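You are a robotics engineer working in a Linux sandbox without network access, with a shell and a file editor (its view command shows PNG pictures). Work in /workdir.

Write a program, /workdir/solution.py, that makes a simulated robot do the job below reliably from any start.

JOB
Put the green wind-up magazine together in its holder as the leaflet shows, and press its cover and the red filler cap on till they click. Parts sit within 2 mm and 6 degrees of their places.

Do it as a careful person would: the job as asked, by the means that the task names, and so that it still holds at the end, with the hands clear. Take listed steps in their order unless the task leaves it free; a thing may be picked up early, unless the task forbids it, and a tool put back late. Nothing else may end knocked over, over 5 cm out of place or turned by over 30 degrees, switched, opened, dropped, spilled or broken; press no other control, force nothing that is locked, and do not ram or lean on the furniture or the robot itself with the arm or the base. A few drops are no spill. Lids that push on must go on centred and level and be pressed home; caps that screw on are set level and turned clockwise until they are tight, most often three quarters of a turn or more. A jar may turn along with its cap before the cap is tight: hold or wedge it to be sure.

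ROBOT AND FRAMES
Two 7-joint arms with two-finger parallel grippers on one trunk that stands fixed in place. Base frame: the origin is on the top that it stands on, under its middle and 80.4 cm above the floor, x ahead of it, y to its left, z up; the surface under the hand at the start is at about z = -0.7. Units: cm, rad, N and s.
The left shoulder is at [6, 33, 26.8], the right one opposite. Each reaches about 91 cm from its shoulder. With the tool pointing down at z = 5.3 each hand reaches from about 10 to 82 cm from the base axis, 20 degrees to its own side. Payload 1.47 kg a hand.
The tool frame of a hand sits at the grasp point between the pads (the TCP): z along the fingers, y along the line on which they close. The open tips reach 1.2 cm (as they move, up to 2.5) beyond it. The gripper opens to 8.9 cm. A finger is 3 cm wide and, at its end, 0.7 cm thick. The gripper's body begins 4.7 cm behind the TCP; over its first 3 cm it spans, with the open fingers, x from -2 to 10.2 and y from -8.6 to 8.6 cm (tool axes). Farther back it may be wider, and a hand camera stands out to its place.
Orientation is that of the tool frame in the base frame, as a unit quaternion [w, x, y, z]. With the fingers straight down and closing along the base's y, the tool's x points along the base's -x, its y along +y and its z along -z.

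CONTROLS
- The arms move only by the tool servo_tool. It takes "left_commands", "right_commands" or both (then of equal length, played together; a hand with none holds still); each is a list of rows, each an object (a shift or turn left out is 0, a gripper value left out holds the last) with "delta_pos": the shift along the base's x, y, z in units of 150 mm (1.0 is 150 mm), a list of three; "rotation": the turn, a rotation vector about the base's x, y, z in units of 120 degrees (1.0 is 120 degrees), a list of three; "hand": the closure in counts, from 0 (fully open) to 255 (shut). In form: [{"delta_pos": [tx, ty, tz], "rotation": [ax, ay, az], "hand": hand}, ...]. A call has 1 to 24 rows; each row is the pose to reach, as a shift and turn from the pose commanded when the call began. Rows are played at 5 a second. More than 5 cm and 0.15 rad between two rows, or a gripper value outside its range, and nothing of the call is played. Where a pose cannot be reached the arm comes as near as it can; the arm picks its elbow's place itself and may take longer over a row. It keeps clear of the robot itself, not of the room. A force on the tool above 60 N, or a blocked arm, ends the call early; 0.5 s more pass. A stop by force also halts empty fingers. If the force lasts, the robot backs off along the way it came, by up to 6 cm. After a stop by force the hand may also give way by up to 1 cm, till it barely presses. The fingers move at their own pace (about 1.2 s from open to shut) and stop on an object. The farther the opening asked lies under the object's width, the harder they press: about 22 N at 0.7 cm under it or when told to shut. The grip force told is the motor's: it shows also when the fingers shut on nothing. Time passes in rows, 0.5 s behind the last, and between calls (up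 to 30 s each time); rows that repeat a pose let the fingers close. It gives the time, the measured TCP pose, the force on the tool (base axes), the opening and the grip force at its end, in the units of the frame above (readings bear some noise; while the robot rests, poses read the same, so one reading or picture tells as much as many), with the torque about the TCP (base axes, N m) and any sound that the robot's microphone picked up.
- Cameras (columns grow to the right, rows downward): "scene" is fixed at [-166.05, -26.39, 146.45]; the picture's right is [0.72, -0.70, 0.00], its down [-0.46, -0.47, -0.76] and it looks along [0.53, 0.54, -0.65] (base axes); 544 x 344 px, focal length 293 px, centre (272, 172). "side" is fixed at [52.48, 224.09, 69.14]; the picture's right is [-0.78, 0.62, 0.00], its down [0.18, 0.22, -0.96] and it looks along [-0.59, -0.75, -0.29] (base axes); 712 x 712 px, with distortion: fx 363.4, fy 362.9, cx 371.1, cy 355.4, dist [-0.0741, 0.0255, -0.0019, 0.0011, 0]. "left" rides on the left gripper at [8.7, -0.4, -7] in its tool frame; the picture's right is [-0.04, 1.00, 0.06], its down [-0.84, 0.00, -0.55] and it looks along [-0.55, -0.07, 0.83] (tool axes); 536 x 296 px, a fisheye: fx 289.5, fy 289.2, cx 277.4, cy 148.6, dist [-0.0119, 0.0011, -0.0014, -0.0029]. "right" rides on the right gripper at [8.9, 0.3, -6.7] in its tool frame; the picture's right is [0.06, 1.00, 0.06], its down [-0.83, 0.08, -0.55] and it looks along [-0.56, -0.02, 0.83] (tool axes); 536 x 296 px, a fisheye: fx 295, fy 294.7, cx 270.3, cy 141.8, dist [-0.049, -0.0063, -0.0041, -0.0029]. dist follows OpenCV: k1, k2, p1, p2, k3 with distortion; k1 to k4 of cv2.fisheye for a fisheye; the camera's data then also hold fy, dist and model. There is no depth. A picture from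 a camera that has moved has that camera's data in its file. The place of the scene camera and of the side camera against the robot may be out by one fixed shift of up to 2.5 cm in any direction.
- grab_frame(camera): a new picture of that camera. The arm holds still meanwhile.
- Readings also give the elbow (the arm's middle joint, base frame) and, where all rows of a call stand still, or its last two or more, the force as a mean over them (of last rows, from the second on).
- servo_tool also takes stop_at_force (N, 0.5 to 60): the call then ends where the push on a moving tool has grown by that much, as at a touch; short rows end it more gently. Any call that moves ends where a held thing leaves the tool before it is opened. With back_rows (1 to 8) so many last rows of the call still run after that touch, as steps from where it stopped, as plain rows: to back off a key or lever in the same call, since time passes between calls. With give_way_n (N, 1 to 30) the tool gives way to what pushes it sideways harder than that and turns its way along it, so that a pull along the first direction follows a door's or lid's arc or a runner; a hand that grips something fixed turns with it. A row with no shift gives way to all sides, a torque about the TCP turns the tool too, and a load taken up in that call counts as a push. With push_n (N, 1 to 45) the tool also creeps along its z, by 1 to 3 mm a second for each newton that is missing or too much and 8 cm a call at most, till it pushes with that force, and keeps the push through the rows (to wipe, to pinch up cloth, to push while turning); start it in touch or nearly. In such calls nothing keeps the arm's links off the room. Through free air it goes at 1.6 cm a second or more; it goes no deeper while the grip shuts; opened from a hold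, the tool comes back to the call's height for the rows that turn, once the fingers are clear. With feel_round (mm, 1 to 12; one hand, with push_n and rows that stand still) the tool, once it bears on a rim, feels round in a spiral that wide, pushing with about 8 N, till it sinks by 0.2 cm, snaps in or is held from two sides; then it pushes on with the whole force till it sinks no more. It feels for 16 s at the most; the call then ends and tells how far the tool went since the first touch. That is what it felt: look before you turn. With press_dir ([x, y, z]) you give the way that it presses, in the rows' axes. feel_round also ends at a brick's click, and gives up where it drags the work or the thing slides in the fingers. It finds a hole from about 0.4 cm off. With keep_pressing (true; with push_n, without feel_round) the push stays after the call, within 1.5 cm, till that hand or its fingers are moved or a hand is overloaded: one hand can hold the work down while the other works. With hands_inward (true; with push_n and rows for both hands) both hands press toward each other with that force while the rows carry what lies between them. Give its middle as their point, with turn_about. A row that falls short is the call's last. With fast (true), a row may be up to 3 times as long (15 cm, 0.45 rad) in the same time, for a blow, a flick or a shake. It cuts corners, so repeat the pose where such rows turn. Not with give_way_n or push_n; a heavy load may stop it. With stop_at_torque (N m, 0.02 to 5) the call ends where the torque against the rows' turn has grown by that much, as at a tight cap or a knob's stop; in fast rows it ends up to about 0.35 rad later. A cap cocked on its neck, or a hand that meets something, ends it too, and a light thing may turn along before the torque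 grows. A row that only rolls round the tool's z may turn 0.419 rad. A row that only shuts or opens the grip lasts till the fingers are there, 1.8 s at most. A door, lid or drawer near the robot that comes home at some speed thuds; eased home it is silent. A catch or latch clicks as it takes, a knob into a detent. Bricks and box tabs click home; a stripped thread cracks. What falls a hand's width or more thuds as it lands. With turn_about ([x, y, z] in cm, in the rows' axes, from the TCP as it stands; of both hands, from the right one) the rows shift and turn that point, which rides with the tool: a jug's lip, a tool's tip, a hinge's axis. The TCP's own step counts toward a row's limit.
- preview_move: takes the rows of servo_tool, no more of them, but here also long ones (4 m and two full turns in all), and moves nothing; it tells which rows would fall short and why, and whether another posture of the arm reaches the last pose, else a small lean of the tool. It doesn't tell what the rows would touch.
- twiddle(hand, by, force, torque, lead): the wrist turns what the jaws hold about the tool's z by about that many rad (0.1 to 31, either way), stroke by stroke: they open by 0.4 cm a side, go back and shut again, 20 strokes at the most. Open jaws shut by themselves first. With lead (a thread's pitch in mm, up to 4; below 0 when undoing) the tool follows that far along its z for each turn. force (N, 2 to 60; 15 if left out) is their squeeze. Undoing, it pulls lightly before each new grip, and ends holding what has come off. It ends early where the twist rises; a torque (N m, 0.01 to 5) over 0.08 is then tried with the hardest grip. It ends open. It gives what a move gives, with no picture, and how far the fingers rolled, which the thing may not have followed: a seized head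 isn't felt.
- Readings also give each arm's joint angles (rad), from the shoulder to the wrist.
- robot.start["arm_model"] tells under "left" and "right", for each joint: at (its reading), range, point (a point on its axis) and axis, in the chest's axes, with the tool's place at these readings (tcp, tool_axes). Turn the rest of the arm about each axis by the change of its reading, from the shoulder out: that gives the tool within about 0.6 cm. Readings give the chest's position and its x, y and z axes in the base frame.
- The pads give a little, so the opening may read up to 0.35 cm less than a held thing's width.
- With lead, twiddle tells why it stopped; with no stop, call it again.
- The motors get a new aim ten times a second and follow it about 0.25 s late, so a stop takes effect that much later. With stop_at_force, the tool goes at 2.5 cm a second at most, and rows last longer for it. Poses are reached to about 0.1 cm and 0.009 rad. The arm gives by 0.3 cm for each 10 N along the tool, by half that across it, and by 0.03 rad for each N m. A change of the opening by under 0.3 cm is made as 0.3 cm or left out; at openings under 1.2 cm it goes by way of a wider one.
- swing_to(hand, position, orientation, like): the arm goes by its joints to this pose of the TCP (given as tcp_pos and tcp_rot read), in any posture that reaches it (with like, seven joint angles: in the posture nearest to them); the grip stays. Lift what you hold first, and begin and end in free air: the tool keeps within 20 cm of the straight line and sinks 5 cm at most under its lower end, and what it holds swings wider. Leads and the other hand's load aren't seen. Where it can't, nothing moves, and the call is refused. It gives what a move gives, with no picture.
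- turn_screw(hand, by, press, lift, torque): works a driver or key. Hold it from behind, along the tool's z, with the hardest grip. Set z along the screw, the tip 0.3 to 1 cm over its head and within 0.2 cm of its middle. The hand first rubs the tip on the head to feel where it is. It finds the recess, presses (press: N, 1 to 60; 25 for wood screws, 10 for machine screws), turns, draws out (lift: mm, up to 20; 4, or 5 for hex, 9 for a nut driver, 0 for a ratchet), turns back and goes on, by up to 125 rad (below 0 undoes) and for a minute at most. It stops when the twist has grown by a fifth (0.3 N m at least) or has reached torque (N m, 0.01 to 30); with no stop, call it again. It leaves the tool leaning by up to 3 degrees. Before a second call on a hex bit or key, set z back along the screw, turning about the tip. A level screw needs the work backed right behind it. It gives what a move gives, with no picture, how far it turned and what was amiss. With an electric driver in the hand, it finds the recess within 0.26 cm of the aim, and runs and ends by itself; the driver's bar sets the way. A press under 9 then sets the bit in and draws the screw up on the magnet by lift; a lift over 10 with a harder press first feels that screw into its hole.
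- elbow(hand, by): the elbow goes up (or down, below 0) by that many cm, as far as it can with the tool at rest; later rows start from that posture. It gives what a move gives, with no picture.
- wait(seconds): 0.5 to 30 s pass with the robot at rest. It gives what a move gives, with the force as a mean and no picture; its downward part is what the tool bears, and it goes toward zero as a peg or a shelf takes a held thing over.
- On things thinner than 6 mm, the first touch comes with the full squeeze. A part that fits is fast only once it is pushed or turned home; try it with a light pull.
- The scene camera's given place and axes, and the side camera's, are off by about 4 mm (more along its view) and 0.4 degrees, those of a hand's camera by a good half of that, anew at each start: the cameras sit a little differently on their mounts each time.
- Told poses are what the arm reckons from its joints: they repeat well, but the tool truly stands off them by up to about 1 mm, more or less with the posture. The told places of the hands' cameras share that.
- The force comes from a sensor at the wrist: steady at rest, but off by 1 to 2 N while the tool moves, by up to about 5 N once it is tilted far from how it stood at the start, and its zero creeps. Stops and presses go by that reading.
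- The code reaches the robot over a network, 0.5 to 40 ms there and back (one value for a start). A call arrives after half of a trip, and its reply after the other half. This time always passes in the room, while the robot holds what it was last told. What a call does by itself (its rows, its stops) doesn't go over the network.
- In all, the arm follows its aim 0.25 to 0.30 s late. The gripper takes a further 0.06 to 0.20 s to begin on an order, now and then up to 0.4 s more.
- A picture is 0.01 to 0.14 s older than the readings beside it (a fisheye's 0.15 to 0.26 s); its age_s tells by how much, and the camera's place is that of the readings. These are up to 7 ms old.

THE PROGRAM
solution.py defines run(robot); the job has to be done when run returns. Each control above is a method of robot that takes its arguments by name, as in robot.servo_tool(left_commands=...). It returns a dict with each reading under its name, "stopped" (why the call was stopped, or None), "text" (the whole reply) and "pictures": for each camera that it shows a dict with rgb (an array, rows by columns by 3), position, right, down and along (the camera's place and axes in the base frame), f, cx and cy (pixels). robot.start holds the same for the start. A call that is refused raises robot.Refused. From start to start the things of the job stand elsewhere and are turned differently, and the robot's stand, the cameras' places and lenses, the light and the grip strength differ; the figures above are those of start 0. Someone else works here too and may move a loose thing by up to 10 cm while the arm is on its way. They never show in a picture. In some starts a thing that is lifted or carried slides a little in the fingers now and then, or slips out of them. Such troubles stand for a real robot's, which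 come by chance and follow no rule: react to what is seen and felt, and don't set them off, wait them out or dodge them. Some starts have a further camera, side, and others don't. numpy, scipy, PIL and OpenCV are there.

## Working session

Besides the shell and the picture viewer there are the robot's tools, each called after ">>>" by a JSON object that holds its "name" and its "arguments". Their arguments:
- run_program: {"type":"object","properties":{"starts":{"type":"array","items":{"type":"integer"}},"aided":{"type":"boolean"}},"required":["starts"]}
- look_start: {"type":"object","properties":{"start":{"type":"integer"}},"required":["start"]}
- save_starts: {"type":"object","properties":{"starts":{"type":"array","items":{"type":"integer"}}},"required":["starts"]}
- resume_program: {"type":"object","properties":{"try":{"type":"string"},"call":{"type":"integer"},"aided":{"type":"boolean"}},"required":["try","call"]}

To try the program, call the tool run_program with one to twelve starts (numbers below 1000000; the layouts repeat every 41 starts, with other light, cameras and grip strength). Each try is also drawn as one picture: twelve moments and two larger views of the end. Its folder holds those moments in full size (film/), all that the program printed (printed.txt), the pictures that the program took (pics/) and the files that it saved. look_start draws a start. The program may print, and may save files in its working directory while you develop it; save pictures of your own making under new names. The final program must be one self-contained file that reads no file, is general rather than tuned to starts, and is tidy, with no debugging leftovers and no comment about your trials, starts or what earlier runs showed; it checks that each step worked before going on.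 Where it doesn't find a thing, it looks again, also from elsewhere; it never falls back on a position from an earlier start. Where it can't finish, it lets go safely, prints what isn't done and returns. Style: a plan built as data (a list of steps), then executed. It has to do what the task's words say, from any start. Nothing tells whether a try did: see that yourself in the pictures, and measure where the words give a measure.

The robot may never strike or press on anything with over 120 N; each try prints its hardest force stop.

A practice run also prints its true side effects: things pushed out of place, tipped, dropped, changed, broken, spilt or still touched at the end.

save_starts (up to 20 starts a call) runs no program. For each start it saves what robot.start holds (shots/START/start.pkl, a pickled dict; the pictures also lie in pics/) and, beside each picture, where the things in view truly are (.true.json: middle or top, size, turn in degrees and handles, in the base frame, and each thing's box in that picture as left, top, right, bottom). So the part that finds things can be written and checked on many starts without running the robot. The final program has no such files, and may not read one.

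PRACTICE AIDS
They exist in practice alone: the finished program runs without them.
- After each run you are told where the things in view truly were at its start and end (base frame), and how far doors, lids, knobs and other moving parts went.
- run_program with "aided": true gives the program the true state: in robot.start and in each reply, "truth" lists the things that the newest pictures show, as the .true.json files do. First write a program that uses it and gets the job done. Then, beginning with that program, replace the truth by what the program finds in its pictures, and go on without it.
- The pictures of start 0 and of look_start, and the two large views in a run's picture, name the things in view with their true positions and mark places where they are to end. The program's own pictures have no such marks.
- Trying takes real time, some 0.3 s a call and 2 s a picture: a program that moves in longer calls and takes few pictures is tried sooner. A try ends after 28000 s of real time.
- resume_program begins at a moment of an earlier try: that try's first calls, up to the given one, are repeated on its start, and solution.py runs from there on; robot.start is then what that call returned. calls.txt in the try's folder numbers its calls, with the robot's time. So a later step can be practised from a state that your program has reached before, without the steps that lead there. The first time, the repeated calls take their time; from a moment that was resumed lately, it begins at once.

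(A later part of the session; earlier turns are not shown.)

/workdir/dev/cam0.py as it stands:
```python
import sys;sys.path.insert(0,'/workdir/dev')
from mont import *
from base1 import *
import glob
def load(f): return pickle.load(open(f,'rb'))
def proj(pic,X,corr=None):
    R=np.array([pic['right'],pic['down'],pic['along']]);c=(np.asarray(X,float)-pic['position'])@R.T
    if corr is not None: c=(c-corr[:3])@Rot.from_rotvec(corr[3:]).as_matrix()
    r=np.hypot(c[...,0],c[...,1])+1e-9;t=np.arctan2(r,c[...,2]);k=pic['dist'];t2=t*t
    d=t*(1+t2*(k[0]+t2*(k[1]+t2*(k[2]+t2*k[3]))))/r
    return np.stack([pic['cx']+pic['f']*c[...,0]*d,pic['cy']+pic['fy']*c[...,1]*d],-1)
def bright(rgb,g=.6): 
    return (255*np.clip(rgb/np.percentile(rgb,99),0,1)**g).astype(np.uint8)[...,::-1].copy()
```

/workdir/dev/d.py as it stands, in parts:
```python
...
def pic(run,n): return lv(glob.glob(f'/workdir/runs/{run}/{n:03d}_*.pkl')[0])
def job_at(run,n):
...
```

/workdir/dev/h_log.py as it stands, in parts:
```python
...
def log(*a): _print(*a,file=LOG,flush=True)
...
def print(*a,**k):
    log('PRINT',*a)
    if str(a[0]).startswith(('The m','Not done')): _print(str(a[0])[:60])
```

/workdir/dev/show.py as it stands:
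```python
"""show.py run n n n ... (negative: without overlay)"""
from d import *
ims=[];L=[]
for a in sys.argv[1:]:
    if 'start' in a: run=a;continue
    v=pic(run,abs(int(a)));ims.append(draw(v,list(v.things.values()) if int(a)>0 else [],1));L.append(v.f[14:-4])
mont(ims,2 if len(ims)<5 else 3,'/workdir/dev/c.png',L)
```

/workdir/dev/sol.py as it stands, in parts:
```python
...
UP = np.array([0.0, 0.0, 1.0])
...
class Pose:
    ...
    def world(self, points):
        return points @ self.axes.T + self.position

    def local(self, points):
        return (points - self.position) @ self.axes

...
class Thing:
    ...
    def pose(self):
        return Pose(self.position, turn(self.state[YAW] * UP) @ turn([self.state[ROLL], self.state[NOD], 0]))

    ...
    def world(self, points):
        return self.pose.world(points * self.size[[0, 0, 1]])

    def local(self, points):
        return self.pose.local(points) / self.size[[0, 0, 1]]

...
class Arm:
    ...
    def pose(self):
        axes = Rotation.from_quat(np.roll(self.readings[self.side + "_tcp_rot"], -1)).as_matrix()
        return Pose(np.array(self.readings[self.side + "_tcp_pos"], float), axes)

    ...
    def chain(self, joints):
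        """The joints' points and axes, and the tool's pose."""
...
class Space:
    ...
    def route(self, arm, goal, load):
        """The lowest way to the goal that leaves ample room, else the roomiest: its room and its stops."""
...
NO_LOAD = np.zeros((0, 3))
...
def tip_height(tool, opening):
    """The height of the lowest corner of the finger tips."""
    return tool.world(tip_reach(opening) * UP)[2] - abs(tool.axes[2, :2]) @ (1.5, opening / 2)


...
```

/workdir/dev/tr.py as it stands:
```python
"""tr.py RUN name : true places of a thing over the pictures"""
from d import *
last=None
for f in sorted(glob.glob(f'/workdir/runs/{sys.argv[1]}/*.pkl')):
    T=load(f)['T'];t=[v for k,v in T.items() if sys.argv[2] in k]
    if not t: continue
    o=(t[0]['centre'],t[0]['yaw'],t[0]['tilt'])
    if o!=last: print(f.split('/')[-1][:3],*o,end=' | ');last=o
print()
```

>>> {"name": "run_program", "arguments": {"starts": [301,302,303,304,306,307,309,311,314,316,317,318], "aided": true}}

```text
start 301: the program ran to its end; ended at 780 s after 482 calls; force stops 0; side effects: none; picture: runs/026_start301/film.png
truly, at the start (base frame, cm): winding wheel middle [11.3, -12.3, 0.2], turned -61.0 degrees; spring drum middle [12.3, 19.9, 0.2], turned -175.0 degrees; idler gear middle [8.4, 12.3, 0.2], turned 104.0 degrees; feed gear middle [30.2, 31.1, 0.2], turned -48.0 degrees; orange feed tube middle [47.3, 0.4, 0.2], turned -4.0 degrees; ballast weight middle [41.6, 16.0, 0.2], turned 129.0 degrees; green magazine cover middle [34.9, -15.1, 0.1], turned -156.0 degrees; red filler cap middle [14.8, 5.3, 0.1], turned -29.0 degrees; magazine leaflet middle [63.2, 5.1, 12.4], turned -94.0 degrees; pen pot middle [45.8, 36.1, 4.5], turned 150.0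 degrees; yellow pellet bottle middle [48.8, -26.7, 6.6], turned 29.0 degrees; green magazine shell middle [27.3, 7.7, 1.2], turned -94.0 degrees; brass thumb nut middle [23.1, -44.9, 4.5], turned -94.0 degrees; loader leaflet middle [58.9, -54.3, 12.4], turned -94.0 degrees
truly, at the end (base frame, cm): winding wheel middle [27.8, 15.0, 1.4], turned -5.0 degrees; spring drum middle [27.6, 11.3, 1.4], turned 1.0 degrees; idler gear middle [26.2, 8.6, 1.4], turned 10.0 degrees; orange feed tube middle [28.6, 1.5, 1.4], turned -94.0 degrees; green magazine cover middle [27.3, 7.7, 2.0], turned -94.0 degrees; red filler cap middle [26.7, 2.4, 3.2], turned -48.0 degrees
The magazine is assembled.

start 302: the program ran to its end; ended at 776 s after 490 calls; force stops 0; side effects: none; picture: runs/026_start302/film.png
truly, at the start (base frame, cm): winding wheel middle [33.1, 9.3, 0.0], turned -99.0 degrees; spring drum middle [34.1, 17.2, 0.0], turned 11.0 degrees; idler gear middle [10.6, -3.8, 0.0], turned -6.0 degrees; feed gear middle [30.6, 31.2, 0.0], turned -94.0 degrees; orange feed tube middle [4.4, 8.9, 0.0], turned -124.0 degrees; ballast weight middle [16.2, -5.1, 0.0], turned 116.0 degrees; green magazine cover middle [35.9, -5.5, -0.2], turned 63.0 degrees; red filler cap middle [22.2, -22.1, -0.2], turned -30.0 degrees; magazine leaflet middle [55.7, 8.2, 12.0], turned -95.0 degrees; yellow pellet bottle middle [20.0, 43.5, 6.2], turned -86.0 degrees; green magazine shell middle [20.5, 8.5, 0.9], turned -95.0 degrees; pen pot middle [35.2, -33.7, 4.2], turned -60.0 degrees; wooden roof middle [15.2, 55.3, 1.3], turned 17.0 degrees
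truly, at the end (base frame, cm): winding wheel middle [21.2, 16.1, 1.2], turned -89.0 degrees; spring drum middle [20.9, 12.2, 1.2], turned -10.0 degrees; idler gear middle [19.4, 9.4, 1.2], turned -145.0 degrees; feed gear middle [20.4, 7.1, 1.2], turned -100.0 degrees; orange feed tube middle [21.8, 2.1, 1.2], turned -95.0 degrees; ballast weight middle [19.0, 2.8, 1.2], turned 85.0 degrees; green magazine cover middle [20.5, 8.5, 1.8], turned -95.0 degrees; red filler cap middle [19.8, 3.0, 3.0], turned -32.0 degrees
The magazine is assembled.

start 303: the program ran to its end; ended at 1215 s after 696 calls; force stops 0; side effects: wm shell is out of what held it; picture: runs/026_start303/film.png
truly, at the start (base frame, cm): winding wheel middle [13.3, -10.2, 0.5], turned -170.0 degrees; spring drum middle [22.9, 26.8, 0.5], turned -141.0 degrees; idler gear middle [15.7, 15.8, 0.5], turned -127.0 degrees; feed gear middle [40.5, 8.5, 0.5], turned -39.0 degrees; orange feed tube middle [33.8, -1.8, 0.5], turned 167.0 degrees; ballast weight middle [32.8, 10.3, 0.5], turned -41.0 degrees; green magazine cover middle [32.8, 28.9, 0.4], turned 58.0 degrees; red filler cap middle [36.5, -12.1, 0.4], turned -94.0 degrees; magazine leaflet middle [57.9, 10.6, 12.8], turned -87.0 degrees; green magazine shell middle [25.9, 6.7, 1.4], turned -86.0 degrees; pen pot middle [39.1, -27.9, 4.5], turned 60.0 degrees; wooden roof middle [14.8, 50.4, 1.6], turned -5.0 degrees; brass thumb nut middle [28.5, -37.8, 4.4], turned -86.0 degrees
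truly, at the end (base frame, cm): winding wheel middle [23.5, 13.3, 2.0], turned 150.0 degrees; spring drum middle [23.4, 10.0, 2.0], turned -90.0 degrees; idler gear middle [24.5, 7.3, 1.9], turned -180.0 degrees; feed gear middle [40.5, 8.5, 0.5], turned -39.0 degrees; orange feed tube middle [33.8, -1.8, 0.5], turned 167.0 degrees; ballast weight middle [32.8, 10.3, 0.5], turned -41.0 degrees; green magazine cover middle [32.8, 28.9, 0.4], turned 58.0 degrees; red filler cap middle [36.5, -12.1, 0.4], turned -94.0 degrees
Not done: seat the idler gear; seat the feed gear; seat the

start 304: the program ran to its end; ended at 811 s after 519 calls; force stops 0; side effects: none; picture: runs/026_start304/film.png
truly, at the start (base frame, cm): winding wheel middle [13.5, -2.2, 0.5], turned -101.0 degrees; spring drum middle [32.2, 28.3, 0.5], turned 66.0 degrees; idler gear middle [12.3, 18.9, 0.5], turned -50.0 degrees; feed gear middle [43.0, 28.2, 0.5], turned 149.0 degrees; orange feed tube middle [38.1, 6.0, 0.5], turned 120.0 degrees; ballast weight middle [24.6, -13.6, 0.6], turned 160.0 degrees; green magazine cover middle [34.9, -11.5, 0.4], turned 72.0 degrees; red filler cap middle [4.5, -13.2, 0.4], turned 25.0 degrees; yellow pellet bottle middle [37.7, 18.5, 6.6], turned 80.0 degrees; magazine leaflet middle [54.6, -3.2, 13.6], turned -95.0 degrees; green magazine shell middle [25.1, 3.0, 1.6], turned -96.0 degrees; pen pot middle [54.4, 40.2, 4.7], turned -46.0 degrees
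truly, at the end (base frame, cm): winding wheel middle [25.9, 10.1, 1.8], turned -80.0 degrees; feed gear middle [25.0, 1.5, 1.8], turned 10.0 degrees; orange feed tube middle [26.3, -3.3, 1.8], turned -96.0 degrees; ballast weight middle [23.7, -2.5, 1.8], turned -96.0 degrees; green magazine cover middle [25.2, 2.9, 2.4], turned -96.0 degrees; red filler cap middle [24.4, -2.3, 3.6], turned 19.0 degrees
The magazine is assembled.

start 306: the program ran to its end; ended at 952 s after 593 calls; force stops 0; side effects: none; picture: runs/026_start306/film.png
truly, at the start (base frame, cm): winding wheel middle [20.2, 23.4, 0.4], turned -25.0 degrees; spring drum middle [8.8, -2.8, 0.4], turned -138.0 degrees; idler gear middle [16.4, 6.0, 0.4], turned 144.0 degrees; feed gear middle [15.0, -17.2, 0.4], turned -91.0 degrees; orange feed tube middle [29.4, -19.3, 0.4], turned -25.0 degrees; ballast weight middle [19.0, -0.9, 0.4], turned -69.0 degrees; green magazine cover middle [40.8, 0.8, 0.2], turned -129.0 degrees; red filler cap middle [23.7, 29.2, 0.2], turned -160.0 degrees; yellow pellet bottle middle [44.5, 40.1, 6.3], turned 122.0 degrees; magazine leaflet middle [61.0, 7.3, 13.2], turned -90.0 degrees; green magazine shell middle [27.9, 7.0, 1.4], turned -93.0 degrees; wooden roof middle [18.6, 47.0, 1.3], turned -3.0 degrees; brass thumb nut middle [25.4, -38.0, 4.8], turned -93.0 degrees
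truly, at the end (base frame, cm): winding wheel middle [28.2, 14.5, 1.6], turned -121.0 degrees; spring drum middle [28.0, 10.7, 1.6], turned -63.0 degrees; idler gear middle [26.6, 7.9, 1.6], turned 127.0 degrees; feed gear middle [27.7, 5.6, 1.6], turned 72.0 degrees; orange feed tube middle [29.4, 0.7, 1.6], turned -93.0 degrees; ballast weight middle [26.7, 1.4, 1.6], turned -92.0 degrees; green magazine cover middle [27.8, 7.0, 2.2], turned -93.0 degrees; red filler cap middle [27.4, 1.6, 3.5], turned 93.0 degrees
The magazine is assembled.

start 307: the program ran to its end; ended at 2278 s after 1248 calls; force stops 0; side effects: wm shell tipped; wm shell is out of what held it; picture: runs/026_start307/film.png
truly, at the start (base frame, cm): winding wheel middle [33.2, 58.7, 0.4], turned -100.0 degrees; spring drum middle [18.9, 44.2, 0.4], turned -68.0 degrees; idler gear middle [17.9, 27.1, 0.4], turned 121.0 degrees; feed gear middle [26.1, 51.0, 0.4], turned -8.0 degrees; orange feed tube middle [45.3, 15.5, 0.4], turned -66.0 degrees; ballast weight middle [37.8, 49.4, 0.4], turned -89.0 degrees; green magazine cover middle [47.7, 56.7, 0.3], turned 98.0 degrees; red filler cap middle [20.7, 21.8, 0.3], turned -71.0 degrees; brass thumb nut middle [28.5, -11.1, 4.5], turned -94.0 degrees; wooden roof middle [21.5, 73.6, 1.8], turned -7.0 degrees; black clamp nut middle [3.7, 88.4, 0.7], turned -86.0 degrees; green magazine shell middle [32.4, 33.6, 1.4], turned -94.0 degrees; loader leaflet middle [63.5, -20.7, 14.2], turned -94.0 degrees; black clamp nut middle [6.0, 95.4, 0.7], turned -85.0 degrees; black crank middle [28.3, -19.2, 5.1], turned -94.0 degrees; grey loader cover middle [28.4, -18.0, 3.3], turned -94.0 degrees
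truly, at the end (base frame, cm): winding wheel middle [25.4, 38.0, 0.8], turned -152.0 degrees; spring drum middle [26.6, 35.4, 1.4], turned -115.0 degrees; idler gear middle [31.4, 34.5, 1.3], turned 49.0 degrees; feed gear middle [32.4, 32.2, 1.3], turned -56.0 degrees; orange feed tube middle [33.9, 27.8, 1.3], turned -94.0 degrees; ballast weight middle [37.8, 49.4, 0.4], turned -89.0 degrees; green magazine cover middle [47.7, 56.7, 0.3], turned 98.0 degrees; red filler cap middle [20.7, 21.8, 0.3], turned -71.0 degrees
Not done: seat the orange feed tube; seat the ballast weight

start 309: the program ran to its end; ended at 1003 s after 591 calls; force stops 0; side effects: none; picture: runs/026_start309/film.png
truly, at the start (base frame, cm): winding wheel middle [12.8, 25.6, 0.4], turned -62.0 degrees; spring drum middle [15.9, 2.7, 0.4], turned 38.0 degrees; idler gear middle [28.0, -11.9, 0.4], turned -138.0 degrees; feed gear middle [28.5, -19.3, 0.4], turned -95.0 degrees; orange feed tube middle [30.6, 27.8, 0.4], turned -40.0 degrees; ballast weight middle [45.9, 7.5, 0.4], turned -61.0 degrees; green magazine cover middle [36.4, 7.9, 0.3], turned -96.0 degrees; red filler cap middle [17.4, -8.4, 0.3], turned -174.0 degrees; green magazine shell middle [27.0, 3.0, 1.4], turned -86.0 degrees; magazine leaflet middle [64.5, 1.8, 12.7], turned -87.0 degrees; wooden roof middle [13.5, 47.9, 1.5], turned 6.0 degrees
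truly, at the end (base frame, cm): winding wheel middle [26.6, 10.3, 1.6], turned 140.0 degrees; spring drum middle [26.8, 6.6, 1.6], turned 24.0 degrees; idler gear middle [25.9, 3.7, 1.6], turned -132.0 degrees; feed gear middle [27.2, 1.7, 1.6], turned -62.0 degrees; orange feed tube middle [29.2, -2.8, 1.6], turned -87.0 degrees; ballast weight middle [26.5, -2.6, 1.6], turned 93.0 degrees; green magazine cover middle [27.0, 3.0, 2.2], turned -86.0 degrees; red filler cap middle [27.2, -2.2, 3.5], turned 176.0 degrees
The magazine is assembled.

start 311: the program ran to its end; ended at 878 s after 528 calls; force stops 0; side effects: none; picture: runs/026_start311/film.png
truly, at the start (base frame, cm): winding wheel middle [33.7, 2.7, 0.3], turned -102.0 degrees; spring drum middle [16.9, 19.8, 0.3], turned -84.0 degrees; idler gear middle [26.2, 13.5, 0.3], turned 155.0 degrees; feed gear middle [33.0, 16.4, 0.3], turned -150.0 degrees; orange feed tube middle [32.9, -8.8, 0.3], turned 63.0 degrees; ballast weight middle [21.4, 33.4, 0.3], turned -7.0 degrees; green magazine cover middle [23.4, -16.2, 0.2], turned -88.0 degrees; red filler cap middle [6.5, 6.4, 0.2], turned 32.0 degrees; magazine leaflet middle [48.3, 10.4, 12.4], turned -88.0 degrees; loader leaflet middle [57.4, -42.7, 12.4], turned -85.0 degrees; brass thumb nut middle [24.4, -39.7, 4.7], turned -85.0 degrees; green magazine shell middle [20.4, 7.9, 1.3], turned -85.0 degrees; black crank middle [25.5, -46.8, 5.3], turned -85.0 degrees; grey loader cover middle [25.4, -45.7, 3.4], turned -85.0 degrees; blue loader body middle [25.4, -46.3, 3.0], turned -85.0 degrees; brass thumb nut middle [25.5, -51.8, 4.7], turned -85.0 degrees
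truly, at the end (base frame, cm): winding wheel middle [19.8, 14.4, 1.5], turned 50.0 degrees; spring drum middle [20.1, 11.1, 1.5], turned -50.0 degrees; feed gear middle [20.5, 6.7, 1.5], turned 36.0 degrees; orange feed tube middle [22.5, 2.6, 1.5], turned -85.0 degrees; ballast weight middle [20.1, 2.8, 1.5], turned -85.0 degrees; green magazine cover middle [20.4, 7.9, 2.1], turned -85.0 degrees; red filler cap middle [20.7, 3.1, 3.4], turned -52.0 degrees
The magazine is assembled.

start 314: the program ran to its end; ended at 932 s after 562 calls; force stops 0; side effects: none; picture: runs/026_start314/film.png
truly, at the start (base frame, cm): winding wheel middle [33.6, -12.7, 0.1], turned 139.0 degrees; spring drum middle [1.5, 10.6, 0.1], turned -173.0 degrees; idler gear middle [17.0, 24.3, 0.1], turned -5.0 degrees; feed gear middle [-2.7, -8.6, 0.1], turned 69.0 degrees; orange feed tube middle [25.4, -0.2, 0.1], turned 136.0 degrees; ballast weight middle [35.8, -23.1, 0.1], turned 60.0 degrees; green magazine cover middle [5.8, -17.2, 0.0], turned 140.0 degrees; red filler cap middle [16.4, 13.5, 0.0], turned -15.0 degrees; black crank middle [46.6, -43.7, 4.8], turned -51.0 degrees; brass thumb nut middle [41.7, -38.1, 4.2], turned -51.0 degrees; magazine leaflet middle [40.8, 15.9, 12.3], turned -53.0 degrees; grey loader cover middle [45.9, -42.8, 3.0], turned -51.0 degrees; loader leaflet middle [70.9, -22.9, 12.3], turned -51.0 degrees; brass thumb nut middle [49.6, -47.9, 4.2], turned -51.0 degrees; blue loader body middle [46.3, -43.2, 2.6], turned -51.0 degrees; red scrap tray middle [65.3, -47.6, 0.5], turned -31.0 degrees
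truly, at the end (base frame, cm): winding wheel middle [11.1, 0.9, 1.3], turned 174.0 degrees; spring drum middle [13.3, -1.8, 1.3], turned 138.0 degrees; feed gear middle [16.2, -5.4, 1.3], turned 96.0 degrees; orange feed tube middle [20.3, -7.7, 1.3], turned -51.0 degrees; ballast weight middle [18.0, -8.9, 1.3], turned 129.0 degrees; green magazine cover middle [15.4, -4.4, 1.8], turned -51.0 degrees; red filler cap middle [18.4, -8.4, 3.0], turned -21.0 degrees
The magazine is assembled.

start 316: the program ran to its end; ended at 808 s after 494 calls; force stops 0; side effects: none; picture: runs/026_start316/film.png
truly, at the start (base frame, cm): winding wheel middle [22.8, 12.0, 0.3], turned 6.0 degrees; spring drum middle [7.2, 13.5, 0.3], turned -28.0 degrees; idler gear middle [27.5, -27.6, 0.3], turned 9.0 degrees; feed gear middle [46.0, -9.4, 0.3], turned 9.0 degrees; orange feed tube middle [34.7, -2.7, 0.3], turned -1.0 degrees; ballast weight middle [21.6, 3.8, 0.3], turned -133.0 degrees; green magazine cover middle [13.9, -15.8, 0.1], turned -55.0 degrees; loader leaflet middle [80.8, -22.0, 12.8], turned -48.0 degrees; black crank middle [56.6, -45.7, 5.4], turned -48.0 degrees; grey loader cover middle [55.8, -44.8, 3.5], turned -48.0 degrees; brass thumb nut middle [50.8, -39.9, 4.7], turned -48.0 degrees; brass thumb nut middle [60.1, -50.2, 4.7], turned -48.0 degrees; blue loader body middle [56.2, -45.3, 3.0], turned -48.0 degrees; red scrap tray middle [76.4, -46.7, 0.5], turned -40.0 degrees; magazine leaflet middle [47.4, 14.6, 12.8], turned -46.0 degrees; cracked feed wheel middle [69.5, -53.4, 0.4], turned -67.0 degrees
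truly, at the end (base frame, cm): winding wheel middle [15.8, -0.8, 1.5], turned 2.0 degrees; spring drum middle [18.3, -3.7, 1.5], turned -2.0 degrees; feed gear middle [21.8, -7.4, 1.5], turned -144.0 degrees; orange feed tube middle [26.4, -9.7, 1.5], turned -48.0 degrees; green magazine cover middle [20.8, -6.3, 2.1], turned -48.0 degrees; red filler cap middle [24.3, -10.5, 3.4], turned -83.0 degrees
The magazine is assembled.

start 317: the program ran to its end; ended at 950 s after 589 calls; force stops 0; side effects: none; picture: runs/026_start317/film.png
truly, at the start (base frame, cm): winding wheel middle [24.0, 27.2, 0.7], turned 114.0 degrees; spring drum middle [35.4, 3.0, 0.7], turned 82.0 degrees; idler gear middle [8.6, 5.8, 0.7], turned 149.0 degrees; feed gear middle [27.0, 6.8, 0.7], turned 172.0 degrees; orange feed tube middle [5.1, 18.4, 0.7], turned -19.0 degrees; ballast weight middle [27.6, 38.4, 0.7], turned 160.0 degrees; green magazine cover middle [12.3, -18.9, 0.5], turned -154.0 degrees; red filler cap middle [34.3, -7.6, 0.5], turned -175.0 degrees; magazine leaflet middle [56.4, -2.5, 12.5], turned -93.0 degrees; green magazine shell middle [19.4, 5.0, 1.8], turned -88.0 degrees
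truly, at the end (base frame, cm): winding wheel middle [19.1, 12.0, 2.0], turned -156.0 degrees; orange feed tube middle [21.4, -0.8, 2.0], turned -88.0 degrees; ballast weight middle [18.8, -0.5, 2.0], turned 92.0 degrees; green magazine cover middle [19.4, 5.0, 2.7], turned -88.0 degrees; red filler cap middle [19.4, -0.1, 4.0], turned 171.0 degrees
The magazine is assembled.

start 318: the program ran to its end; ended at 789 s after 478 calls; force stops 0; side effects: none; picture: runs/026_start318/film.png
truly, at the start (base frame, cm): winding wheel middle [19.4, 19.7, -0.1], turned 95.0 degrees; spring drum middle [36.5, 66.0, -0.1], turned 165.0 degrees; idler gear middle [12.8, 51.9, -0.1], turned -122.0 degrees; feed gear middle [37.4, 35.8, -0.1], turned -94.0 degrees; orange feed tube middle [22.2, 26.9, -0.1], turned 24.0 degrees; ballast weight middle [21.5, 64.0, -0.1], turned -12.0 degrees; green magazine cover middle [33.3, 46.7, -0.2], turned -76.0 degrees; red filler cap middle [12.0, 45.1, -0.2], turned 34.0 degrees; brass thumb nut middle [28.8, -4.0, 4.2], turned -83.0 degrees; yellow pellet bottle middle [37.6, 19.6, 6.2], turned 177.0 degrees; wooden roof middle [3.8, 80.3, 1.3], turned -17.0 degrees; black crank middle [30.1, -11.7, 4.8], turned -83.0 degrees; grey loader cover middle [30.0, -10.5, 3.0], turned -83.0 degrees; blue loader body middle [30.0, -11.1, 2.5], turned -83.0 degrees; brass thumb nut middle [30.3, -17.1, 4.2], turned -83.0 degrees; loader leaflet middle [65.2, -6.4, 12.7], turned -83.0 degrees
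truly, at the end (base frame, cm): spring drum middle [23.3, 47.1, 1.1], turned 156.0 degrees; orange feed tube middle [26.1, 37.9, 1.1], turned -83.0 degrees; ballast weight middle [23.5, 38.1, 1.1], turned 96.0 degrees; green magazine cover middle [23.7, 43.6, 1.7], turned -84.0 degrees; red filler cap middle [24.1, 38.4, 3.0], turned 85.0 degrees
The magazine is assembled.
```

```bash
cd /workdir; python dev/rep.py 026 | sed 's/The magazine is assembled./OK/' | cut -c1-400
```

```text
301(L14) calls 480 t 779.7 cpu 45 MB 255 relays 2 ref 2 | OK
302(L15) calls 490 t 775.8 cpu 52 MB 256 relays 2 ref 0 | SLIP cover is not in fingers. slide0.35 OK
303(L16) calls 696 t 1214.9 cpu 217 MB 256 relays 9 ref 0 | SLIP idler is not in fingers. idler+2.03 idler+1.99 idler+1.10 idler does not sit in its place.x4 fingers could not close on idler .x4 idler+1.11 slide0.95x2 idler is not where it was seen. Not done: seat idler ; seat feed ; sea
304(L17) calls 517 t 811.4 cpu 50 MB 252 relays 3 ref 2 | slide0.35 OK
306(L19) calls 581 t 952.4 cpu 84 MB 241 relays 4 ref 12 | re is no way to wheel.x2 SLIP wheel is not in fingers. re is no way to feed .x4 on+0.35 OK
307(L20) calls 1242 t 2277.6 cpu 384 MB 256 relays 14 ref 6 | SLIPx2 idler is not in fingers. something lies where idler was to go. idler+1.87 idler does not sit in its place. idler+0.58 tube does not sit in its place.x9 tube is not in fingers. Not done: seat tube; seat ballast 
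309(L22) calls 591 t 1002.7 cpu 107 MB 252 relays 2 ref 0 | wheel was not found. on+0.32 on 0.01,0.01,0.07 yaw 0 TILT 1 cover did not click. SLIP cover is not in fingers. clicks+1.10 clicks+0.40 clicks -0.17,0.02,0.05 OK
311(L24) calls 525 t 878.1 cpu 76 MB 247 relays 4 ref 3 | drum is not where it was seen. re is no way to ballast . slide0.80 on+0.38 OK
314(L27) calls 562 t 931.7 cpu 82 MB 246 relays 4 ref 0 | re is no way to carry feed . Setting it down: re is no way to carry feed geax2 feed is not where it was seen. re is no way to carry cover. OK
316(L29) calls 494 t 808.0 cpu 68 MB 248 relays 2 ref 0 | OK
317(L30) calls 584 t 950.2 cpu 49 MB 247 relays 5 ref 5 | drum 0.15,-0.12,-0.08 re is no way to wheel. slide0.20 re is no way to cover. clicks -0.20,-0.07,-0.03 yaw 0 OK
318(L31) calls 475 t 789.0 cpu 49 MB 257 relays 2 ref 3 | OK
```

```bash
cd /workdir; cat > dev/dg <<'E'
#!/bin/bash
# dg RUN from-regex nlines : digest with picture numbers
sed -n "/$2/,\$p" /workdir/runs/$1/log.txt | awk '/ pic /{p=substr($3,1,3);next} /left the tool/{print $1" SLIP";next} /^(best_lie|best_move|PRINT|lower|allow_for|support check|=====|DROP)/{print (p?"@"p" ":"") $0;p=""}' | sed -E 's/ \([0-9.]+s\)//; s/PRINT [^:]*:/!/; s/best_move .* (left|right) seat=(.)[a-z]* room/mv \1 \2/; s/best_lie/bl/; s/true //; s/ pitch / p/; s/ xy.*//; s/lower //; s/support check_seated/chk/; s/(the )?(spring drum|winding wheel|idler gear|feed gear|orange feed tube|ballast weight|green magazine cover|red filler cap) ?//' | head -${3:-30} | tr '\n' '|'; echo
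E
chmod +x dev/dg; dev/dg 026_start303 "===== seat the idler" 28; dev/dg 026_start307 "===== seat the idler" 42; cd dev; for s in 303 307; do python tr.py 026_start$s "green magazine shell" | cut -c1-260; done
```

```text
===== seat #223|@038 mv right T 3.1 p0.00 |@040 pick 0.01|#250 SLIP|@042 ! is not in the fingers.|@047 bl 5v 0.53 d2 tilt 54 z 1.0 -0.01,0.06,0.09 TILT 55|mv right F 1.9 p-0.07 RIGHTING|@049 pick 0.05|put_down 0.35|@054 bl 5v 0.67 d0 tilt 0 z 0.0 0.04,-0.01,-0.02|mv right T 3.1 p0.00 |@056 pick 0.01|@058 insert 2.03|@059 insert 1.99|insert 1.10|touch 0.30|@060 chk 0.04 0.41,-0.05,-0.08 TILT 7|! does not sit in its place.|@065 bl 5v 0.64 d0 tilt 5 z 1.3 -0.02,0.02,-0.06 TILT 7|mv right F 2.1 p0.68 |@067 pick 0.95|! the fingers could not close on .|@072 bl 5v 0.60 d0 tilt 7 z 1.2 0.00,0.01,-0.09 TILT 7|mv right F 1.7 p0.70 |@074 pick -0.00|put_down 0.14|@075 mv right T 3.1 p0.00 |@077 pick -0.04|
===== seat #243|@041 mv right T 1.7 p-0.34 |@043 pick -0.00|#267 SLIP|@044 ! is not in the fingers.|@048 bl 4v 0.59 d1 tilt 103 z -0.0 -0.01,-0.08,0.02 TILT 104|mv left F 2.3 p0.72 RIGHTING|@050 pick 0.25|put_down 0.45|@055 bl 5v 0.66 d0 tilt 103 z -0.0 0.04,0.01,0.01 TILT 104|mv left F 2.4 p0.81 RIGHTING|@057 pick 0.04|put_down 1.81|! something lies where was to go.|put_down 0.04|@062 bl 5v 0.53 d0 tilt 103 z -0.0 0.02,-0.04,0.01 TILT 104|mv left F 2.4 p0.81 RIGHTING|@064 pick 0.01|put_down 0.05|@069 bl 5v 0.65 d0 tilt 0 z 0.0 0.00,-0.05,0.06|mv right T 2.0 p0.12 |@071 pick -0.03|@073 insert 1.87|@074 touch -0.31|@075 chk -0.09 0.84,-0.68,0.04|! does not sit in its place.|@080 bl 5v 0.64 d1 tilt 1 z 0.8 0.01,0.01,0.02|mv left F 1.7 p0.24 |@082 pick -0.02|put_down -0.03|@083 mv left T 3.2 p0.00 |@085 pick -0.02|@087 insert 0.58|touch -0.24|@088 chk 0.67 0.00,0.00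,-0.03|===== seat #556|@089 mv left T 3.3 p0.00 |@091 pick -0.02|@093 insert -0.27|touch -0.25|@094 chk 0.53 0.04,-0.08,-0.02|===== seat #590|
001 [25.9, 6.7, 1.4] -86.0 0 | 050 [24.9, 6.2, 1.7] -75.0 5 | 059 [24.9, 6.3, 1.7] -75.0 5 | 060 [24.2, 6.4, 1.7] -83.0 7 | 068 [24.1, 6.5, 1.8] -84.0 7 | 075 [23.8, 6.6, 1.8] -89.0 8 | 080 [23.8, 6.7, 1.8] -89.0 7 | 093 [23.9, 6.7, 1.8] -89.0 7 | 101 [24.0, 6
001 [32.4, 33.6, 1.4] -94.0 0 | 040 [32.3, 33.7, 1.4] -94.0 0 | 049 [27.5, 30.8, 1.9] -90.0 172 | 051 [26.8, 30.7, 1.7] -88.0 167 | 058 [27.2, 30.8, 1.8] -87.0 164 | 065 [27.9, 31.5, 2.0] -81.0 161 | 073 [28.3, 31.7, 1.7] -82.0 173 | 074 [28.4, 31.7, 1.8] -82.
```

```bash
cd /workdir && f(){ awk "/pic $2_/{f=1} f{print} /pic $3_/{exit}" runs/$1/log.txt | grep -E "^  #|^lower" | sed -E "s/\{'stopped': .stopped in row ([0-9]+) \([a-z ]+\): (.{22}).*/STOP \2/; s/\{'stop_at_force': ([0-9.]+)\}/s\1/; s/ t[0-9.]+ / /; s/, /,/g" | cut -c3-130; }; f 026_start303 049 050 | head -12; echo; f 026_start307 039 041; echo; f 026_start307 043 046 | head -12; cd dev; python show.py 026_start307 -40 -41 -45 026_start303 -49
```

```text
#278 pic 049_idler
#279 servo r [26.95,4.09,5.98] F [0.1,0.3,0.2] w 1.92 0.2 s6 
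#280 servo r [26.21,4.79,4.28] F [0.3,0.7,0.2] w 1.92 0.1 s3.5 
wer pick 0.05 xy [-0.01  -0.021] (0.0s)
#281 servo r [26.24,4.7,4.26] F [1.0,-2.1,0.4] w 1.33 27.8  
#282 servo r [26.17,4.8,7.04] F [0.1,0.7,-0.1] w 1.33 28.4  
#283 swing r [33.32,8.39,6.97] F [0.5,0.0,-0.1] w 1.33 27.4  
#284 swing r [20.89,14.79,6.87] F [0.2,0.1,-0.2] w 1.24 28.1  
#285 swing r [16.77,6.97,6.78] F [0.2,-0.3,-0.4] w 1.24 28.1  
#286 servo r [16.75,6.97,3.41] F [0.6,0.2,0.2] w 1.24 28.0 s3.5 STOP the force on the tool 
wer put_down 0.35 xy [-0.012 -0.002] (0.0s)
#287 servo r [16.75,6.97,3.4] F [0.4,0.4,-0.2] w 2.76 0.0  

#232 pic 039_wheel
#233 servo l [32.83,41.19,6.88] F [-0.1,0.3,0.2] w 1.78 27.6  
#234 servo l [32.93,41.18,4.04] F [0.0,0.1,0.3] w 1.78 27.9 s3.5 STOP the force on the tool 
wer insert -0.01 xy [0.015 0.05 ] (0.0s)
#235 servo l [32.9,41.17,4.26] F [-0.3,0.1,0.2] w 1.78 27.9  
#236 servo l [32.9,41.17,4.26] F [-0.1,0.1,0.4] w 2.37 0.2  
#237 servo l [32.87,41.16,6.9] F [-0.4,0.1,0.2] w 2.37 0.1  
#238 servo l [32.89,41.03,7.06] F [-0.1,0.1,0.2] w 2.37 0.0  
#239 servo l [32.89,41.03,7.06] F [0.0,0.1,0.3] w 0.0 22.4  
#240 servo l [32.92,41.05,4.85] F [0.0,-0.2,0.5] w 0.0 22.7 s3.5 STOP the force on the tool 
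wer touch 0.02 xy [ 0.012 -0.009] (0.0s)
#241 servo l [32.82,41.0,10.86] F [-0.1,0.3,0.2] w 8.84 0.0  
#243 pic 040_wheel
#244 swing l [40.18,28.94,19.34] F [-0.2,0.4,-0.1] w 8.84 0.0  
#245 swing l [22.25,25.08,27.83] F [-0.3,-0.3,0.4] w 8.84 0.0  
#247 pic 041_idler

#260 pic 043_idler
#261 servo r [19.91,27.33,5.17] F [0.6,0.7,0.3] w 2.89 0.1 s6 
#262 servo r [19.24,27.3,3.25] F [0.3,0.7,0.6] w 2.89 0.0 s3.5 
wer pick -0.00 xy [-0.012  0.01 ] (0.0s)
#263 servo r [19.22,27.31,3.31] F [0.3,0.8,2.1] w 1.44 27.6  
#265 pic 044_idler
#266 servo r [19.24,27.27,7.32] F [0.7,0.7,0.3] w 1.44 27.7  
#267 swing r [21.9,28.68,6.88] F [1.0,0.7,0.3] w 0.0 23.0  {'stopped': 'stopped (right hand): the held thing left the tool; the 
#268 servo r [21.74,28.75,10.54] F [0.6,0.7,0.1] w 0.0 22.7  
#269 swing r [31.07,30.97,13.18] F [0.4,1.0,0.5] w 0.0 22.9  
#270 swing r [29.38,34.35,15.97] F [0.7,0.9,0.4] w 0.0 22.9  
#271 swing r [24.89,28.09,18.7] F [0.4,0.6,0.6] w 0.0 22.8  
```

View /workdir/dev/c.png

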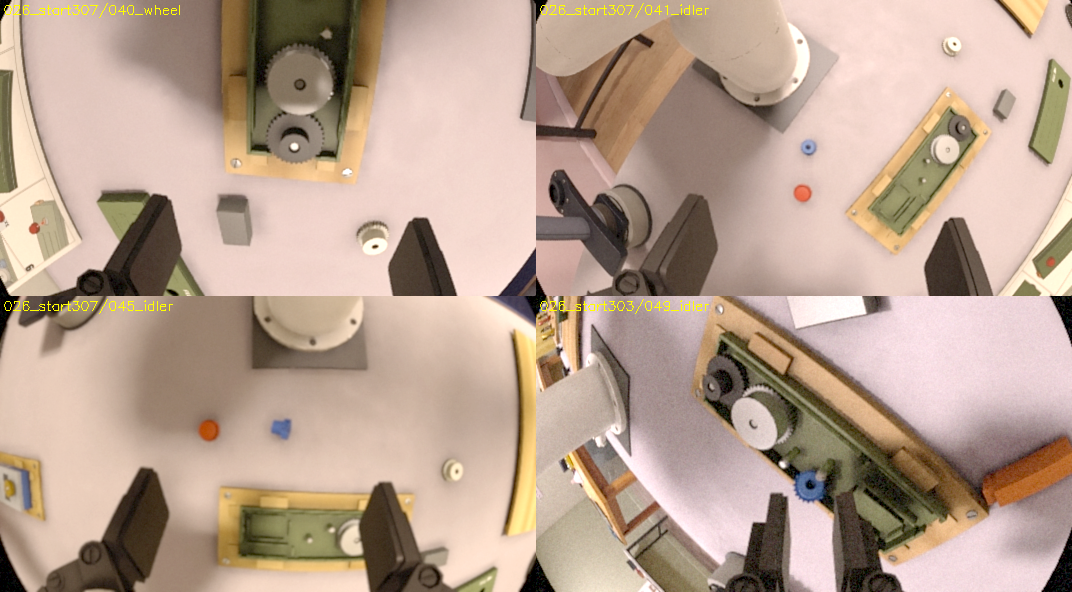

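```bash
cd /workdir && cat > dev/cl <<'E'
#!/bin/bash
# cl RUN pic pic : calls between two pictures
awk "/pic $2_/{f=1} f{print} /pic $3_/{exit}" /workdir/runs/$1/log.txt | grep -E "^  #|^lower|^route|^REFUSED" | sed -E "s/\{'stopped': .stopped in row ([0-9]+) \([a-z ]+\): (.{22}).*/STOP/; s/\{'stop_at_force': ([0-9.]+)\}/s\1/; s/ t[0-9.]+ / /; s/, /,/g; s/^  //" | cut -c1-130
E
chmod +x dev/cl; dev/cl 026_start307 048 051; cd dev; python show.py 026_start307 -48 -49; sed -n '/def room_at/,$p' ../src/f_space.py
```

```text
#292 pic 048_idler
#293 servo l [22.92,27.43,11.3] F [-0.2,-0.2,0.4] w 3.51 0.0  
#294 swing l [43.73,35.53,10.08] F [-0.2,0.5,0.2] w 3.51 0.1  
#295 swing l [22.3,37.49,8.9] F [0.3,-0.2,0.1] w 3.51 0.0  
#297 pic 049_idler
#298 servo l [21.38,33.24,4.64] F [0.7,0.1,0.1] w 3.51 0.1 s6 
#300 pic 050_idler
#301 servo l [21.27,32.47,3.98] F [0.4,0.1,0.1] w 3.51 0.0 s6 
#302 servo l [21.07,31.26,2.78] F [0.3,0.1,0.4] w 3.51 0.0 s3.5 STOP
lower pick 0.25 xy [0.113 0.209] (0.0s)
#303 servo l [21.07,31.26,2.78] F [0.5,-0.2,0.3] w 2.0 27.5  
#304 servo l [20.97,31.27,6.48] F [0.1,0.0,-0.3] w 2.0 28.0  
#305 swing l [22.16,28.15,6.53] F [0.2,0.2,-0.3] w 2.0 28.1  
#306 servo l [22.1,28.16,3.01] F [0.2,0.1,0.4] w 2.0 28.3 s3.5 STOP
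lower put_down 0.45 xy [-0.002 -0.014] (0.0s)
#307 servo l [21.79,28.06,2.98] F [-5.6,-1.3,2.0] w 3.33 0.1  
#308 servo l [22.09,28.18,6.5] F [0.3,0.1,-0.1] w 3.4 0.0  
#309 swing l [22.12,28.2,11.6] F [0.8,-0.1,-0.1] w 3.4 0.0  
#310 swing l [49.0,33.83,13.12] F [-0.3,0.4,0.0] w 3.4 0.1  
#311 swing l [25.96,25.26,19.87] F [0.2,-0.6,0.1] w 3.4 0.1  
#312 servo l [25.97,25.25,19.86] F [0.1,-0.4,-0.1] w 8.84 0.0  
#314 pic 051_idler
    def room_at(self, arm, poses, opening, load=None):
        postures = []
        for pose in poses:
            postures.append(arm.posture(pose))
            if postures[-1] is None:
                return -np.inf
        return self.room(arm, postures, opening, load)

    def route(self, arm, goal, load):
        """The lowest way to the goal that leaves ample room, else the roomiest: its room and its stops."""
        start, end = arm.polar(arm.aim), arm.polar(goal)
        wanted = min(self.room(arm, [arm.joints], arm.opening, load), self.room_at(arm, [goal], arm.opening, load))
        wanted = min(AMPLE, wanted - 0.12 * abs(wanted) - 0.02)
        best = -np.inf, []
        for height, bulge in product(np.arange(min(start[2], end[2]), 60, 5), (0, 7, -7, 15, -15)):
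            hops = int(max(np.max(np.abs(end - start) / (9, 1.0, np.inf, 7, 0.35)), abs(bulge) / 4)) + 1
            shares = np.linspace(0, 1, hops + 1)
            path = start + shares[:, None] * (end - start)
            path[:, 0] += bulge * np.sin(np.pi * shares)
            path[:, 2] = path[:, 2].clip(height)
            poses = [arm.aim.at_height(height)][:int(height > start[2] + 0.2)]
            poses += [arm.from_polar(*place) for place in path[1:-1]]
            poses += [goal.at_height(height)][:int(height > end[2] + 0.2)] + [goal]
            postures = [arm.posture(pose) for pose in poses]
            if any(joints is None for joints in postures):
                continue
            room = np.inf
            for before, after in zip([arm.joints, *postures], postures):
                count = int(np.max(np.abs(after - before) * (12, 10, 6, 8, 4, 5, 2.5))) + 2
                room = min(room, self.room(arm, np.linspace(before, after, count)[1:], arm.opening, load))
                if room < best[0]:
                    break
            if room > best[0] + 0.03:
                best = room, list(zip(poses, postures))
            if best[0] >= wanted:
                break
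        return best
```

View /workdir/dev/c.png

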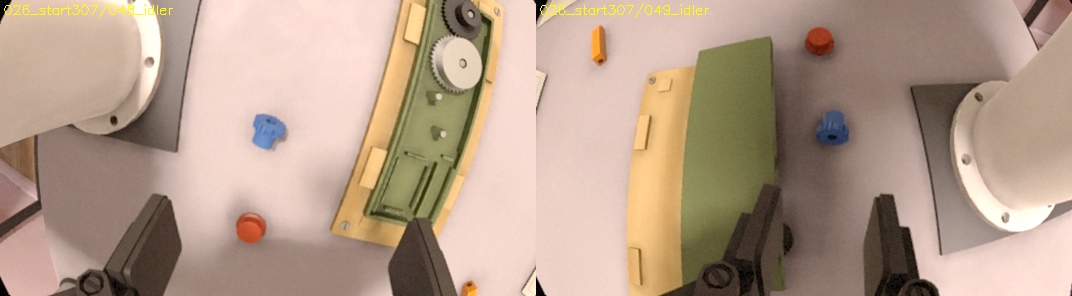

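```bash
cd /workdir/dev; cat > t53.py <<'E'
from d import *
run='026_start307';j=job_at(run,48);a=j.arms[1];a.readings['left_opening']=3.5;goal=pic(run,49).tool
room,stops=j.space.route(a,goal,NO_LOAD);print(room,[p.position for p,_ in stops],j.level);Q=[a.joints]+[q for _,q in stops];print(np.array(Q+[pic(run,49).read['left_joint angles']]))
for b,c in zip(Q,Q[1:]):
    print(' '.join('%.0f,%.0f:%.1f'%(*j.holder.pose.local(t.world(2.4*UP))[:2],tip_height(t,3.5)-j.level) for t in(a.chain(q)[2] for q in np.linspace(b,c,9))))
E
OMP_NUM_THREADS=1 python t53.py
```

```text
2.0460115138109964 [array([43.8 , 35.57, 10.1 ]), array([22.32, 37.49,  8.89])] -0.4575132427291233
[[ 0.54 -0.84  0.02  3.04 -0.21  1.13  2.35]
 [ 0.39 -0.23 -0.35  2.95  0.51 -0.14 -0.55]
 [-0.8  -0.19 -0.01  2.79  0.41  1.29 -2.85]
 [-0.74 -0.19 -0.06  2.79  0.4   1.28 -2.84]]
6,-9:9.0 9,-7:8.4 12,-5:8.3 13,-1:7.9 12,2:7.9 10,6:7.7 7,9:7.5 3,11:7.5 -3,12:7.8
-3,12:7.8 -4,10:5.7 -5,7:4.2 -6,4:3.1 -6,1:2.5 -5,-3:2.4 -4,-5:3.0 -3,-8:4.4 -1,-11:6.6
```

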